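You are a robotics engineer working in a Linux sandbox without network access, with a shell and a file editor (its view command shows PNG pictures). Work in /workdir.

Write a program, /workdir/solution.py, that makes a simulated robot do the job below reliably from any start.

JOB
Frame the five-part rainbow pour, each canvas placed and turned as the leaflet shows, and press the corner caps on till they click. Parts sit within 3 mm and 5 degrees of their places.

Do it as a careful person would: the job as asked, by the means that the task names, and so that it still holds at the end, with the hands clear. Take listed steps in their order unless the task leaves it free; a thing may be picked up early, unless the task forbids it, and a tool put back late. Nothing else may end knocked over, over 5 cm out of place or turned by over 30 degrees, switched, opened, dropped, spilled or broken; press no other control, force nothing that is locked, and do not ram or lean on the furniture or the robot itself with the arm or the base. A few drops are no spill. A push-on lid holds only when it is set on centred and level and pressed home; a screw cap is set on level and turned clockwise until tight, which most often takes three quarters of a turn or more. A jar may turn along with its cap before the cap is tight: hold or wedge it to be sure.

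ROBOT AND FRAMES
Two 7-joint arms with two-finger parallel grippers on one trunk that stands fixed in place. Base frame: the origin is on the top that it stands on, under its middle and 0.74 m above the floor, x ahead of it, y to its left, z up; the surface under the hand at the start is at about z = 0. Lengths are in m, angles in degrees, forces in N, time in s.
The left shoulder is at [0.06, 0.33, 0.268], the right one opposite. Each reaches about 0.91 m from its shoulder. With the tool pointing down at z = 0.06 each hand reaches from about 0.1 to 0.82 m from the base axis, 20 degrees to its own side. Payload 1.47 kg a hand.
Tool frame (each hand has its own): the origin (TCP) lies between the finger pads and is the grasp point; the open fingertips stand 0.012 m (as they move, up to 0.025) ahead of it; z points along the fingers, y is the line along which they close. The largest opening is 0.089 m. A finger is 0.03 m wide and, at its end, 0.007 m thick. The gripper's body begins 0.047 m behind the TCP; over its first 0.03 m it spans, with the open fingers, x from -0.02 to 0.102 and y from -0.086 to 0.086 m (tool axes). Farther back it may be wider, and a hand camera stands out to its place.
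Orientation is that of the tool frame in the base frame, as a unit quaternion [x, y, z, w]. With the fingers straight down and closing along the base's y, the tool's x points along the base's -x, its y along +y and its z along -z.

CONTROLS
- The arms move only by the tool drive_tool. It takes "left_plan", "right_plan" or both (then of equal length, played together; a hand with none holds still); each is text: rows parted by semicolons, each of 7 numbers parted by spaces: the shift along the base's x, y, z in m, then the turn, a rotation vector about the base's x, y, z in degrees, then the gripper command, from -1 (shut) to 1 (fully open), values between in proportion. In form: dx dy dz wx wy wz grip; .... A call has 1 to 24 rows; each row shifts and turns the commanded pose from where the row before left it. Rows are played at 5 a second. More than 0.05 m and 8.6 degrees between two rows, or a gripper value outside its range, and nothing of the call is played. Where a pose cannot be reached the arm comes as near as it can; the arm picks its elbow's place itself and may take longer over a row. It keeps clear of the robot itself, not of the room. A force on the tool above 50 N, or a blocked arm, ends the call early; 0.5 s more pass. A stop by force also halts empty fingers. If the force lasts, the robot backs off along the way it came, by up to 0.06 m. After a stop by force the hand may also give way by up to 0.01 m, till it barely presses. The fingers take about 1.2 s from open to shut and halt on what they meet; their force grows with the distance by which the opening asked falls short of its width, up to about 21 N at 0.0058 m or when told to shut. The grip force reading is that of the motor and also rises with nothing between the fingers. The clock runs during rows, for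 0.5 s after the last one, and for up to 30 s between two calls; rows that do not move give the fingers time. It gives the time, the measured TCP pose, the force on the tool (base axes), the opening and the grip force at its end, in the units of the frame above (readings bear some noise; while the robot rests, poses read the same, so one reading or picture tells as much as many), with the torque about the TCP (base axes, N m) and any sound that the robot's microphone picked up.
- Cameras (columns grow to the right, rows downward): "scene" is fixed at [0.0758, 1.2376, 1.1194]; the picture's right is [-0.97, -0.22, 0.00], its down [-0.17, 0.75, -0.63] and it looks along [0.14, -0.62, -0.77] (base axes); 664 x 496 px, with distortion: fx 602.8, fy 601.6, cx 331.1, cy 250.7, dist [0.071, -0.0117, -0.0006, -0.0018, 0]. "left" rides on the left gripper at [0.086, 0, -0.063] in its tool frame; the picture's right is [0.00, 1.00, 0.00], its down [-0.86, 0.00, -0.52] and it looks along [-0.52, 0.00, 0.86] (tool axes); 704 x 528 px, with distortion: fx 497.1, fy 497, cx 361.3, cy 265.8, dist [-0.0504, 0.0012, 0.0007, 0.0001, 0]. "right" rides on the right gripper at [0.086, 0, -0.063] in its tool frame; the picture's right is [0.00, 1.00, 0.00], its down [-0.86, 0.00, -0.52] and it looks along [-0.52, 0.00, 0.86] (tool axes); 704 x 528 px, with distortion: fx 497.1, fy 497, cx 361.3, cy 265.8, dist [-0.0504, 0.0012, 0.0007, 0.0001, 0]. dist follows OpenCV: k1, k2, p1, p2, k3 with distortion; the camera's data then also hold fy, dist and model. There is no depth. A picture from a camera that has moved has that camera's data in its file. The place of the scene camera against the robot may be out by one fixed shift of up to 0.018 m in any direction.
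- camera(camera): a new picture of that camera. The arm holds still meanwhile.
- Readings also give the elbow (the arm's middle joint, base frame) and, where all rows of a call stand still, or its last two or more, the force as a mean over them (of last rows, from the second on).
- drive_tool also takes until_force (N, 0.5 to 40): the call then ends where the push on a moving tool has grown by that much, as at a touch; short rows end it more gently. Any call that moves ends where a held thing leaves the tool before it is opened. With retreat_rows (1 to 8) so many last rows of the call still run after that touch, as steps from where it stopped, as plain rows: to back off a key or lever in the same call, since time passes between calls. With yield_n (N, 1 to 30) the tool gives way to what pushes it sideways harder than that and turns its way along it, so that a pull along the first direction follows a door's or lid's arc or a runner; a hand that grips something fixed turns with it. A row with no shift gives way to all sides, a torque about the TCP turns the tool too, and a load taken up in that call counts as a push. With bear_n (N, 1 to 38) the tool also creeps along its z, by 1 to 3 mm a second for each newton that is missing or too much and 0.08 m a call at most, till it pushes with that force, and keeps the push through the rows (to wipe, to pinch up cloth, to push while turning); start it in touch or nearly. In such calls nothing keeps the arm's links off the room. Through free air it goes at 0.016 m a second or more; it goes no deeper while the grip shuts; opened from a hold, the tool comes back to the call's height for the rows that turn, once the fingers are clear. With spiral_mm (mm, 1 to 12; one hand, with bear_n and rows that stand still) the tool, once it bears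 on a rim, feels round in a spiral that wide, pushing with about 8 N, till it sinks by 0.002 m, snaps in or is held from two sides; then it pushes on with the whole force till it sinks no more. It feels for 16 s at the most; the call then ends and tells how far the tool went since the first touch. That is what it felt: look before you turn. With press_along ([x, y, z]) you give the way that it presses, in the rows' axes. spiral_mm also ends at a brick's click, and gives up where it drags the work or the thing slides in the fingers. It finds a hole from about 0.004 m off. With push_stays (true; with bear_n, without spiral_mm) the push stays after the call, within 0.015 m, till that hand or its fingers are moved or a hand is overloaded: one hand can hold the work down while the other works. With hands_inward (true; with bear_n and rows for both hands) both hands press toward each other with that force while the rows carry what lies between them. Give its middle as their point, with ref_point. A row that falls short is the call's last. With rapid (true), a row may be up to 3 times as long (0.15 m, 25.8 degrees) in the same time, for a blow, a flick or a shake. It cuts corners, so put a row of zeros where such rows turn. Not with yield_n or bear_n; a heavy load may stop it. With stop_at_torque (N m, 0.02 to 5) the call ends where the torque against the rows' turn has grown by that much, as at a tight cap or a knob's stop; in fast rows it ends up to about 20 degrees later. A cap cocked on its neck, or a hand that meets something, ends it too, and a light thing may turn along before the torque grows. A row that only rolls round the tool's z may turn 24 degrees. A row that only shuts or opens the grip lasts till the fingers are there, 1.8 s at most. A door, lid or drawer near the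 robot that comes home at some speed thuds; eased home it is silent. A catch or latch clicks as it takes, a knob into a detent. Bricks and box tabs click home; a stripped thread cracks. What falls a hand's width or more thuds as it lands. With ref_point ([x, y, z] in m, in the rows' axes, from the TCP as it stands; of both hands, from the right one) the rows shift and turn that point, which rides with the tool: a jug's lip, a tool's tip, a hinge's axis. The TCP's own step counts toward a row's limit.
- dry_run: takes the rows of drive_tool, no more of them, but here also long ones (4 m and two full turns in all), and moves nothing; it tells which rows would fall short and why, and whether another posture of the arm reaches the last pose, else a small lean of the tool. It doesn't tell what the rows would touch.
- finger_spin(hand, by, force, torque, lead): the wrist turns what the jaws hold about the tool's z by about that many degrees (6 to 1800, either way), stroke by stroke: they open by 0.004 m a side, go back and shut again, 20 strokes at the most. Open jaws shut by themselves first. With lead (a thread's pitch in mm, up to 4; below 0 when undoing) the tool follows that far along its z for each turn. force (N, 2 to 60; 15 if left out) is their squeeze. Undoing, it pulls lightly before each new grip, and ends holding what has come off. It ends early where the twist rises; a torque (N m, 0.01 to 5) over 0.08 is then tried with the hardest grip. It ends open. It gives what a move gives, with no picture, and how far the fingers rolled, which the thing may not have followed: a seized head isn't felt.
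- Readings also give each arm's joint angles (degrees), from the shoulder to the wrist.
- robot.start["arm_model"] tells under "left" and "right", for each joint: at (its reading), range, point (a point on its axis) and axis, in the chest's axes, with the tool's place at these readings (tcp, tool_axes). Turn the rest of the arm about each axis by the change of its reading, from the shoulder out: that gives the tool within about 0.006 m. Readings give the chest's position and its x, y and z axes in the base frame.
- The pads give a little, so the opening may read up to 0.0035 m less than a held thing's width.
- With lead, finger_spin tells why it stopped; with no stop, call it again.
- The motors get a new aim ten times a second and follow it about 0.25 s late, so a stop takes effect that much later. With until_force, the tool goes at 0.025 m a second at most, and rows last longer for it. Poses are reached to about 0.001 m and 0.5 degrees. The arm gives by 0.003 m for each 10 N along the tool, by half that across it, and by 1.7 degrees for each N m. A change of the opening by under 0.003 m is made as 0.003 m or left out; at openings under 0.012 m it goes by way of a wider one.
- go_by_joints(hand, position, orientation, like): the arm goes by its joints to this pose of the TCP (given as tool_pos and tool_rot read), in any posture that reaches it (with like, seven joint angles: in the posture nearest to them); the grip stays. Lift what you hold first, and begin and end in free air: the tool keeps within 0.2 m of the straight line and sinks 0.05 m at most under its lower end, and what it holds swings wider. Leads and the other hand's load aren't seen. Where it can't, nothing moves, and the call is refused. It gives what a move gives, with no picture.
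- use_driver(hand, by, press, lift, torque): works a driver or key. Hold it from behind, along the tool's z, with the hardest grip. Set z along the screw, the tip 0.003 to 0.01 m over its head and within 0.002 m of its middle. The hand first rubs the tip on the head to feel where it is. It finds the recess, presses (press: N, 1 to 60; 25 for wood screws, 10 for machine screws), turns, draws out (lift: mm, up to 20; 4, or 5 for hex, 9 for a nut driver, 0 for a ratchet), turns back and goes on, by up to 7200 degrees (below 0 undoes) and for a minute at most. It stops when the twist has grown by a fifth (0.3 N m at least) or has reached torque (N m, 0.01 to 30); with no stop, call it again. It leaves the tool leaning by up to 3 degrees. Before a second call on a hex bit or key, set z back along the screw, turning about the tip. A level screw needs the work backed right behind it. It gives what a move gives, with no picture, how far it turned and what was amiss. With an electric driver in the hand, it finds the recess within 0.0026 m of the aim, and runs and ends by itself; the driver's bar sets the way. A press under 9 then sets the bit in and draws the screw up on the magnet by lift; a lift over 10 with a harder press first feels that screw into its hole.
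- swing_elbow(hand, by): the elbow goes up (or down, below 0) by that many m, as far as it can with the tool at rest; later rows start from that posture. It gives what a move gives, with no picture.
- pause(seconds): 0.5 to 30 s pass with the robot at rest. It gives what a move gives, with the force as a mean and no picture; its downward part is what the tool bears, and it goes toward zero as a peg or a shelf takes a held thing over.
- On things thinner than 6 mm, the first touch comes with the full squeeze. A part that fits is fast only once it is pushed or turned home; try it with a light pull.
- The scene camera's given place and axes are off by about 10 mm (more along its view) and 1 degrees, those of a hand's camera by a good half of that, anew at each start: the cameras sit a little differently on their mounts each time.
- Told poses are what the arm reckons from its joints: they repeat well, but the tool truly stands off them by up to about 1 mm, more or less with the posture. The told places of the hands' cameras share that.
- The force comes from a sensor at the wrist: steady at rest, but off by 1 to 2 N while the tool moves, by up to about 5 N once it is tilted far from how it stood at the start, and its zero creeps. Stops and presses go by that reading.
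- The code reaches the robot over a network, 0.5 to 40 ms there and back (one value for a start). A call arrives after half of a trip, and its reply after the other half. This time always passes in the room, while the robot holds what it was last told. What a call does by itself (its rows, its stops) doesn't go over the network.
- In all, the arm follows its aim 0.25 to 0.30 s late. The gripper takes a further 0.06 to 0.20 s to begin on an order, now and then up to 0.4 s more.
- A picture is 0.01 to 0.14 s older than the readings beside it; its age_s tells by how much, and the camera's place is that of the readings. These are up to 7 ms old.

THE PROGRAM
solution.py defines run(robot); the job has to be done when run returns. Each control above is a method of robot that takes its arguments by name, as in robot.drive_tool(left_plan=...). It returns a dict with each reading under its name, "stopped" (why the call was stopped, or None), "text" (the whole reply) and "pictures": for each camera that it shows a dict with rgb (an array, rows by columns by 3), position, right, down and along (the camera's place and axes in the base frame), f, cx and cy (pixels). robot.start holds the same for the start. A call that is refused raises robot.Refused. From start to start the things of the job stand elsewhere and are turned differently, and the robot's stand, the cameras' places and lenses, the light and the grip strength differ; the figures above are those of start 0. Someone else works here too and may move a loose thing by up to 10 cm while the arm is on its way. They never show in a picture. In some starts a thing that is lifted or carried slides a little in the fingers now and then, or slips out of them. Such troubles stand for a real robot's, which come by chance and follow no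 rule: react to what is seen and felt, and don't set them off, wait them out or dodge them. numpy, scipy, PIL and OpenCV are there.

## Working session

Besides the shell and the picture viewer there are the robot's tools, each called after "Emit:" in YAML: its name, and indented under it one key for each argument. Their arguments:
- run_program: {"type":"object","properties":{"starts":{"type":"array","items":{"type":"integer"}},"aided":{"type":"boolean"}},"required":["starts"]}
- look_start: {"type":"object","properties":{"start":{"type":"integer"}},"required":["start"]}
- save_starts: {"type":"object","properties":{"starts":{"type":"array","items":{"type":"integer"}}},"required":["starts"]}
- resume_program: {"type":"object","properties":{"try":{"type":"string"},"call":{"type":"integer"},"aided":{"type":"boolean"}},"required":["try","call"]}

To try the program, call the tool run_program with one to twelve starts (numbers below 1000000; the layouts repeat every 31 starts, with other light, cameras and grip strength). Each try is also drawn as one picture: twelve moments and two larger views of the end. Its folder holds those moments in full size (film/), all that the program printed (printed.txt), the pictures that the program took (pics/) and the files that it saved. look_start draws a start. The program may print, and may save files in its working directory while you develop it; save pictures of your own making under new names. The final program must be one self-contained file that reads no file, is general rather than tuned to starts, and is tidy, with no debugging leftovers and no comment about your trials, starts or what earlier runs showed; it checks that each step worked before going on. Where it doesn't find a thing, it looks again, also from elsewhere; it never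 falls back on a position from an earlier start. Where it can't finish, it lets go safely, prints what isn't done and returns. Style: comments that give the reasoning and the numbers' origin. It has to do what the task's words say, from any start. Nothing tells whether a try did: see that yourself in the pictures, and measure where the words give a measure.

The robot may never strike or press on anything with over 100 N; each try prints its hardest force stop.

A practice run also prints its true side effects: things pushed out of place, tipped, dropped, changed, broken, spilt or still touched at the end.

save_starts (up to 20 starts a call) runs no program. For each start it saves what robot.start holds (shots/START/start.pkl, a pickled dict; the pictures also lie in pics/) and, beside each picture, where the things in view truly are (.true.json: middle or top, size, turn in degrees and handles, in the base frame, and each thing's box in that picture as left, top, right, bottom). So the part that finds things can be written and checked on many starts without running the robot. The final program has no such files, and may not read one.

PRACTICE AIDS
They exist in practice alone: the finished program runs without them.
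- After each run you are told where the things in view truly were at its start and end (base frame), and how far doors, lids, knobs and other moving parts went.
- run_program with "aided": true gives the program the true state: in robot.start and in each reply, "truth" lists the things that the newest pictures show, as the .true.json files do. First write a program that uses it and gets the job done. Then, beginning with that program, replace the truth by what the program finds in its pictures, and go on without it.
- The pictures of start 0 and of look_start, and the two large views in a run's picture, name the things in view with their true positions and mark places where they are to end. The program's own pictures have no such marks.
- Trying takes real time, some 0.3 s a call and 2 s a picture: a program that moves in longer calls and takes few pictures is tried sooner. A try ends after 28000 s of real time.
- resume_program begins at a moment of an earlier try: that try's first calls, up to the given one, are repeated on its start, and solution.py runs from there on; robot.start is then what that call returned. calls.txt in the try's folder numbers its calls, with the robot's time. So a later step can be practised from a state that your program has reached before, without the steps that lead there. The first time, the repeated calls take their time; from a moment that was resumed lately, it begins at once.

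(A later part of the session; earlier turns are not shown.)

```bash
cd /workdir && wc -l src/* && cat mk.sh && cat tmp/ed.py
```

```text
   221 src/10_geometry.py
   107 src/20_kit.py
   326 src/30_body.py
   347 src/40_sight.py
   224 src/50_arm.py
   360 src/60_table.py
   336 src/70_handling.py
   390 src/80_job.py
  2311 total
#!/bin/sh
# mk.sh            -> final solution.py ; mk.sh tmp/x.py -> dev build
cd /workdir
if [ -n "$1" ]; then cat src/*.py tmp/dev_head.py "$@" > solution.py; else cat src/*.py > solution.py; fi
python3 -m py_compile solution.py
def sub(f,a,b,c=1):
    import glob
    f=glob.glob(f'/workdir/src/{f}_*.py')[0] if isinstance(f,int) else f
    s=open(f).read();assert s.count(a)>=1,(f,a);open(f,'w').write(s.replace(a,b) if c==0 else s.replace(a,b,c))
```

```bash
cd /workdir && cat src/80_job.py
```

```text
# ---------------------------------------------------------------- fitting the parts

# How high over its seat a part first meets its block or pins, and the turns that leave it alike.
ENTRY = {"canvas": BLOCK_TOP - BOARD_TOP, "long rail": PIN_TOP - BOARD_TOP,
         "short rail": PIN_TOP - BOARD_TOP - RAIL_HEIGHT / 2,
         "cap": PIN_TOP - BOARD_TOP - RAIL_HEIGHT}
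# How high over its seat the firm grip ends. A canvas only sinks over its block once it has sprung back
# from the grip; a cap slips on freely till 2 mm are left, and would then slide in the fingers.
RELEASE = {"canvas": ENTRY["canvas"] - MM, "long rail": 0.5 * MM, "short rail": 0.5 * MM,
           "cap": 2.5 * MM}
ALIKE = {"canvas": (0,), "long rail": (0, 180), "short rail": (0, 180), "cap": range(0, 360, 30)}
PROUD = 1.5 * MM  # a cap stands this high till it is pressed
# Circles (x, y, radius) round the arms' columns and the mast in which no hand can stand upright.
CROWDED = np.array([(*BASES[0], 0.165), (*BASES[1], 0.165), (0, 0, 0.125)])
# How far past its entry a part is eased by feel, and where (mm) it is tried while it bears on
# something. A cap: on a spiral with 1.2 mm between its points and its turns. A rail: to and fro
# across it, which also swings its second hole about the pin that the first has found.
EASED = {"long rail": 0.012, "short rail": 0.014, "cap": 0.0055}
SPIRAL = [0.19 * a * rot(2, a)[0, :2] for a in np.sqrt(12.6 * np.arange(1, 20))]
ZIGZAG = [(along, across) for along in (0, 1.2, -1.2) for across in (1, 2, 0.7, -0.7, -2, -1, 0)]


class Assembly(Handling):
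    """Sets parts into their seats on the board."""

    def places(self, part, seat):
        return [self.table.board.pose @ seat.pose @ flat(0, 0, turn * DEG)
                for turn in ALIKE[part.kind]]

    def sight(self, arm, on_board):
        """Measure the held part and the board in one picture, so that the camera's own errors
        drop out, and return the part's place."""
        view, table = arm.look(), self.table
        if not self.check_hold(arm, view):
            raise Setback(f"the {arm.part.name} does not lie in the fingers as it should")
        self.check_board(view)
        place = table.board.pose @ on_board
        if arm.part.kind == "cap":  # by now, little but the pin itself shows of the board
            pin = fit([view], [(PIN_END, ALONE)], place, spread(1, 1))
            trace("pin", pin.share, (inv(place) @ pin.pose)[:3, 3] / MM, pin.pose[:3, 3] / MM)
            if pin.share > 0.6:
                place = pin.pose
        return place

    def set_in(self, arm, seat, place):
        part, on_board = arm.part, inv(self.table.board.pose) @ place
        self.hover(arm, part, Grasp(0, inv(arm.hold)), place)
        place = self.sight(arm, on_board)
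        outward = np.sign(on_board[:2, 1] @ on_board[:2, 3])  # for a rail, along its y
        for along in (0, 0) if part.kind == "cap" else (0, 0, 2, -2):
            arm.drive(raised(place, ENTRY[part.kind] + 0.014) @ inv(arm.hold))  # pin just in sight
            place = entered = self.sight(arm, on_board) @ flat(along * MM, 0)
            if part.kind != "canvas":  # a block's rounded edges take a canvas from 2 mm off
                probes = SPIRAL if part.kind == "cap" else np.multiply(ZIGZAG, (1, outward))
                entered = self.ease(arm, place, probes)
            if entered is not None:
                break
        else:
            raise Setback(f"the {part.name} does not find its way onto the pins")
        arm.feel(raised(entered, RELEASE[part.kind]) @ inv(arm.hold), 6)
        height = (inv(place) @ arm.pose @ arm.hold)[2, 3]
        trace("down", (inv(place) @ arm.pose @ arm.hold)[:3, 3] / MM)
        if height > RELEASE[part.kind] + 3.5 * MM:
            raise Setback(f"the {part.name} does not go down into its place")
        if part.kind == "canvas":  # let go here, it might tip off its block as it springs back
            arm.grip(LIGHT_HOLD)
            arm.play(still=3)
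            arm.play([raised(arm.aim, -5 * MM)], 0.002)
            arm.aim = arm.pose
        if part.kind == "long rail":  # set outward against its pins, it leaves the short rails room
            arm.drive(pose(1.6 * MM * outward * place[:3, 1]) @ arm.aim)
        self.let_go(arm, raised(place, PROUD * (part.kind == "cap")))
        view = arm.look()
        seat.part, self.table.seated[part] = part, inv(self.table.board.pose) @ part.pose
        self.check_board(view)
        self.check_seat(seat, [view])

    def ease(self, arm, place, probes):
        """Ease the held part onto its pins; returns the place at which it went on, or None.

        A hole takes its pin from about 0.7 mm off, and the arm misses its aim by nearly as much.
        So the part goes down 2 mm at a time, and whenever it bears on something, it is rubbed
        about under a push of 3 N till it hangs free again. Rubbing also eases the load, so it has
        only found its way when the next step down is free as well.
        """
        kind, tried, at, down, was_free = arm.part.kind, 0, place, 2.2 * MM, True
        free = arm.line_up(raised(place, ENTRY[kind] + 3.5 * MM) @ inv(arm.hold))
        trace("above", (inv(place) @ arm.pose @ arm.hold)[:2, 3] / MM, yaw_of(inv(place) @ arm.pose @ arm.hold) / DEG)
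        while down < EASED[kind]:
            load = arm.weigh(raised(at, ENTRY[kind] - down) @ inv(arm.hold)) - free
            trace("peck", tried, down / MM, (inv(raised(place, ENTRY[kind])) @ arm.pose @ arm.hold)[:3, 3] / MM, load[:3] @ place[:3, :3], load[3:] @ place[:3, 1])
            # Resting, the readings scatter by 0.3 N and 0.03 N m. A pin that the hole's wall leans
            # on bears some load by friction. One end of a rail shows best by its torque: it bears
            # only 1 N before the rail swings in the fingers.
            most = 1 + 0.5 * norm(load[:2])
            if load[2] < most and (kind == "cap" or abs(load[3:] @ place[:3, 1]) < 0.08 * most):
                at = pose(0.3 * MM * load[:3] * (1, 1, 0)) @ at  # eased off the wall
                if was_free:
                    place, tried = at, 0
                was_free, down = True, down + 2 * MM
            elif tried < len(probes):
                was_free, at = False, place @ flat(*MM * probes[tried])
                tried, down = tried + 1, down + 0.4 * MM * np.clip(3 - load[2], -2, 2)
            else:
                arm.drive(raised(at, ENTRY[kind] + 3.5 * MM) @ inv(arm.hold))
                return None
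        return at

    def check_seat(self, seat, views):
        """Make sure that a part lies in its seat, in case of doubt by more pictures from close by."""
        part, table = seat.part, self.table
        place = part.pose
        for _ in range(2):
            views = views or self.frame_views(carry(place, part.shape.rim(0.1, 0.01)),
                                              0.16 + part.shape.half.max())
            several = len(views) > 1  # a single picture cannot tell height from place
            result = table.measure(part, views, part.leeway(1.2, 2 if several else 0.6, several),
                                   place, blur=0.3 * MM)
            trace("seat", part.name, result.share, np.concatenate(between(place, result.pose)) / spread(1, 1, 1, 1, 1, 1))
            upside_down = part.kind == "canvas" and any(is_reversed(view, place) for view in views)
            part.pose, views = result.pose, None
            if result.share > 0.5 and not upside_down and self.count_in(part, seat):
                return
        self.count_out(seat)
        table.lose(part)
        raise Setback(f"the {part.name} is not seen to sit in its place")

    def frame_views(self, points, distance):
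        """Pictures from several sides, each camera's place corrected by where it sees the frame."""
        board, views = self.table.board, []
        for view in self.table.look_round(points, distance):
            result = self.table.measure(board, [view], spread(2, 2, 1, yaw=0.3))
            if result.share > 0.45:
                view.tool = board.pose @ inv(result.pose) @ view.tool
                views.append(view)
        if not views:
            self.table.lose(board)
            raise Setback("the board is no longer where it was")
        return views

    def inspect(self, seats):
        """Go over a finished step and the canvases: setting one part in may unsettle another."""
        board = self.table.board
        views = self.frame_views(carry(board.pose, grid(span(0.17, 5), span(0.04, 2), 0.02)), 0.36)
        for seat in seats:
            seat.checked = False
            self.check_seat(seat, views)
            seat.checked = True

    def count_in(self, part, seat):
        """Take a part as seated if no corner of it is more than the task's 3 mm off."""
        table, proud = self.table, PROUD * (part.kind == "cap" and not seat.pressed)
        corners = box_corners(part.shape.centre, part.shape.half * (UP if part.kind == "cap" else 1))
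        for place in self.places(part, seat):
            play = inv(raised(place, proud)) @ part.pose
            if not part.quarters and norm(carry(play, corners) - corners).max() < 3 * MM:
                x, y = np.clip(play[:2, 3], -0.6 * MM, 0.6 * MM)  # all that blocks and pins allow
                seat.part, part.pose = part, place @ flat(x, y, z=proud)
                table.seated[part] = inv(table.board.pose) @ part.pose
                return True
        return False

    def count_out(self, seat):
        del self.table.seated[seat.part]
        seat.part, seat.pressed, seat.checked = None, False, False

    def make_room(self, seats):
        """If these seats lie too close to the robot for a hand, or a rail would rub on it, slide
        the frame off by as little as will do, holding it by the middle canvas. Tells whether it did."""
        table, board = self.table, self.table.board
        places = np.array([(board.pose @ seat.pose)[:2, 3] for seat in seats])
        shifts = grid(np.arange(0, 0.24, 0.01), span(0.12, 25), 0)
        apart = norm((shifts[:, None, :2] + places)[:, :, None] - CROWDED[:, :2])
        rims = shifts[:, None] + carry(board.pose, board.shape.rim(0.02, PIN_TOP))
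        lack = np.maximum((CROWDED[:, 2] - apart).max((1, 2)), 0.025 - table.room.gaps(rims).min(1))
        lack = np.maximum(lack, 0) + 0.05 * norm(shifts)
        better = [k for k in np.argsort(lack) if lack[k] < lack[np.argmin(norm(shifts))] - 0.012]
        shift = next((shifts[k] for k in better if table.slides_freely(shifts[k])), None)
        handle = next((part for part in table.seated if part.colour == COLOURS[2]), None)
        if shift is None or handle is None:
            return False
        _, arm, grasp, _ = self.best_move(handle, [handle.pose], [pose(shift) @ handle.pose],
                                          ways=top_grasps(handle))
        if arm is None:
            return False
        trace("== slide", arm.side, shift / MM, grasp.cost)
        arm.grip(GRIPS["canvas"].loose)
        self.hover(arm, handle, grasp, handle.pose)
        self.check_board(arm.look())
        self.close_on(arm, handle, grasp, GRIPS["canvas"].tight)
        try:
            arm.drive(pose(shift) @ arm.aim, step=0.005, until_force=20)
        finally:
            table.put(board, flat(*(arm.pose - handle.pose @ grasp.tool)[:2, 3]) @ board.pose)
            arm.grip(GRIPS["canvas"].loose)
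        arm.withdraw()
        self.check_board(arm.look())
        return True

    def press(self, seat):
        """Press a cap home with the shut fingertips, harder and harder till it clicks."""
        cap = seat.part
        _, arm, way, _ = self.best_move(cap, [cap.pose], ways=presses(cap))
        if arm is None:
            raise Setback("no arm gets at a cap to press it")
        arm.grip(GRIPS["cap"].loose)
        self.hover(arm, cap, way, cap.pose)
        view = arm.look()
        self.check_board(view)
        seen = self.table.measure(cap, [view], spread(1, 1, 0.5))
        goal = (seen.pose if seen.share > 0.6 else cap.pose) @ way.tool
        arm.grip(0)
        high, clicks = arm.aim, arm.clicks
        arm.drive(raised(goal, 0.01))
        free, force, top = arm.line_up(raised(goal, 4 * MM))[:3], np.zeros(3), goal
        # Push fits take up to 35 N, and the robot stops by itself at 50 N. The arm gives by
        # 0.4 mm a newton along the tool; giving way sideways keeps the push straight.
        for _ in range(20):
            goal = pose((*(0.12 * MM * force[:2]), -min(2.5, 0.4 * (45 - norm(force))) * MM)) @ goal
            force = arm.weigh(goal)[:3] - free
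            trace("press", way.cost, (arm.pose - top)[:3, 3] / MM, force)
            if norm(force) > (15 if arm.clicks > clicks else 42):  # after the click, quite home
                break
        arm.drive(raised(arm.pose, 6 * MM), high)
        if arm.clicks == clicks:
            raise Setback("a cap did not click")
        seat.pressed = True
        self.table.seated[cap] = seat.pose


# ---------------------------------------------------------------- the job

PATIENCE = 20  # steps in a row without progress; a cap that falls on its head takes seven or more


class Job:
    def __init__(self, robot):
        self.room, readings = Room(), dict(robot.start)
        self.arms = [Arm(robot, side, self.room, readings) for side in ("left", "right")]
        self.arms[0].other, self.arms[1].other = self.arms[::-1]
        self.room.widen(np.vstack([arm.balls() for arm in self.arms]))
        self.table = Table(self.arms, self.room)
        self.hands = Assembly(self.table)
        self.steps = leaflet_steps()
        self.surveyed, self.vain_searches = False, collections.Counter()

    def open_seats(self):
        """The seats still to be done in the leaflet's earliest unfinished step."""
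        steps = ([seat for seat in step if not seat.done] for step in self.steps)
        return next((seats for seats in steps if seats), [])

    def progress(self):
        return sum(bool(seat.part) + seat.filled + seat.done for step in self.steps for seat in step)

    def survey(self):
        table = self.table
        if self.room.leaflet is None:  # till it is found, the hands stay above its height
            for arm in self.arms:
                arm.drive(raised(arm.aim, max(LEAFLET[2] + 0.07 - arm.aim[2, 3], 0)), step=0.04)
        self.find_board()
        for arm in self.arms:
            if not arm.calibrated:
                table.calibrate(arm)
        for caps in (False, True):  # till the yellow canvas is known, a bit of it may pass for a cap
            table.search([part for part in table.parts if (part.kind == "cap") == caps], reuse=True)
        self.surveyed = True

    def find_board(self):
        board = self.table.board
        if board.pose is None:
            if not self.table.search([board]):
                raise Setback("the board or the leaflet is not to be found")
            # The bare board is the same both ways round: its top is the side toward the leaflet's.
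            if not self.table.seated and abs(wrap(yaw_of(inv(self.room.leaflet) @ board.pose))) > np.pi / 2:
                self.table.put(board, board.pose @ flat(0, 0, np.pi))

    def advance(self):
        """Do the next thing that the state of the table calls for."""
        table, hands = self.table, self.hands
        hands.begin_step()
        for arm in self.arms:
            self.free_hand(arm)
        if not self.surveyed:
            self.survey()
        self.find_board()
        seats = [seat for seat in self.open_seats() if not seat.filled]
        loose = [part for part in table.parts if part not in table.seated]
        parts = [part for part in loose if part.name in [seat.name for seat in seats]]
        capped = [seat for seat in seats if seat.part]
        lost = [part for part in loose if part.strayed or part in parts and part.pose is None]
        inside = [part for part in loose if part.pose is not None and table.in_frame(part)]
        if lost:
            self.find(lost[0], seats)
        elif inside:
            self.take_out(inside[0])
        elif not seats:
            hands.inspect(list(dict.fromkeys(self.steps[0] + self.open_seats())))
        elif capped:
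            hands.press(capped[0])
        elif not parts:
            raise Setback(f"a {seats[0].name} is missing")
        else:  # what has fallen may lie in the way of the rest, so it goes first
            fallen = [part for part in parts if part.quarters or part.pose[2, 3] != 0]
            if fallen or not hands.make_room(seats):
                self.bring(fallen or parts, seats)

    def find(self, part, seats):
        around = self.table.board.pose if part.last_seen is None else part.last_seen
        if not self.table.search([part], around[:2, 3]):
            part.last_seen = around  # the next search reckons with its lying any way up
            self.vain_searches[part] += 1
            if self.vain_searches[part] == 3:  # the rest is done without it, as far as that goes
                self.table.parts.remove(part)
            raise Setback(f"a {part.name} is not to be found")
        for seat in seats:  # it may have fallen into place
            if seat.name == part.name and not seat.part:
                self.hands.count_in(part, seat)

    def take_out(self, fallen):
        """Get a fallen part out of the frame. Canvases that hem a cap in have to come out first."""
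        hands, part = self.hands, fallen
        if part.kind == "cap" and hands.best_move(part, [part.pose])[0] > 12:
            gaps = [(box_gap(carry(inv(p.pose), part.pose[:3, 3]), 0, p.shape.half), p)
                    for p in self.table.known() if p.kind == "canvas"]
            _, part = min(gaps + [(0.025, part)], key=first)
        for seat in self.steps[0]:
            if seat.part is part:
                hands.count_out(seat)
        hands.shift(part, [grasp for grasp in grasps(part) if grasp.cost == 0])
        if part is not fallen:  # it shows better now, and may have rolled
            self.table.lose(fallen)

    def bring(self, parts, seats):
        """Take the handiest of these parts to its seat, or a step on its way there."""
        hands = self.hands
        for part in parts:
            if part.quarters:
                return hands.turn_up(part)
        pairs = [(part, seat) for part in parts for seat in seats if part.name == seat.name]
        moves = [hands.best_move(part, [part.pose], hands.places(part, seat)) for part, seat in pairs]
        (cost, arm, grasp, places), (part, seat) = min(zip(moves, pairs), key=lambda m: m[0][0])
        if cost > 3:
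            take = hands.best_move(part, [part.pose])
            give = hands.best_move(part, hands.places(part, seat))
            trace("relay?", cost, take[0], give[0])
            if give[1] is None:
                raise Setback(f"no arm gets at the place of the {part.name}")
            if cost > min(take[0], 5) + give[0] + 3:  # worth laying it down and taking it anew
                return hands.shift(part, [give[2]], give[1])
        trace("==", part.name, arm.side, cost, grasp.cost)
        hands.pick(arm, part, grasp)
        return hands.set_in(arm, seat, places[1])

    def free_hand(self, arm):
        """After a setback: lift the hand clear, and lay down what it still holds."""
        if arm.part and not arm.holds:
            arm.part.last_seen, arm.part = arm.pose, None
        if not arm.part and arm.opening < arm.width - MM:
            arm.grip(arm.width + 0.01)
        if arm.pose[2, 3] < 0.085:
            arm.drive(raised(arm.aim, 0.1 - arm.aim[2, 3]))
        if arm.part:
            place = self.hands.free_place(arm.part, [(arm, [Grasp(0, inv(arm.hold))])])
            self.hands.lay_down(arm, place)

    def finish(self):
        for arm in self.arms:
            try:
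                self.free_hand(arm)
                arm.travel(arm.rest(ASIDE))
            except (Setback, arm.robot.Refused) as setback:
                print("While clearing the hands:", setback)
        left = [seat.name for step in self.steps for seat in step if not seat.done]
        print("Not done: " + ", ".join(left) if left else "The frame is finished.")


def run(robot):
    job = Job(robot)
    best, tries = 0, 0
    while job.open_seats() and tries < PATIENCE:
        try:
            job.advance()
        except Exception as setback:  # also a refused call, or a picture that allows no fit
            print("Setback:", setback)
            job.hands.note_setback()
        progress = job.progress()
        best, tries = max(best, progress), 0 if progress > best else tries + 1
    job.finish()
```

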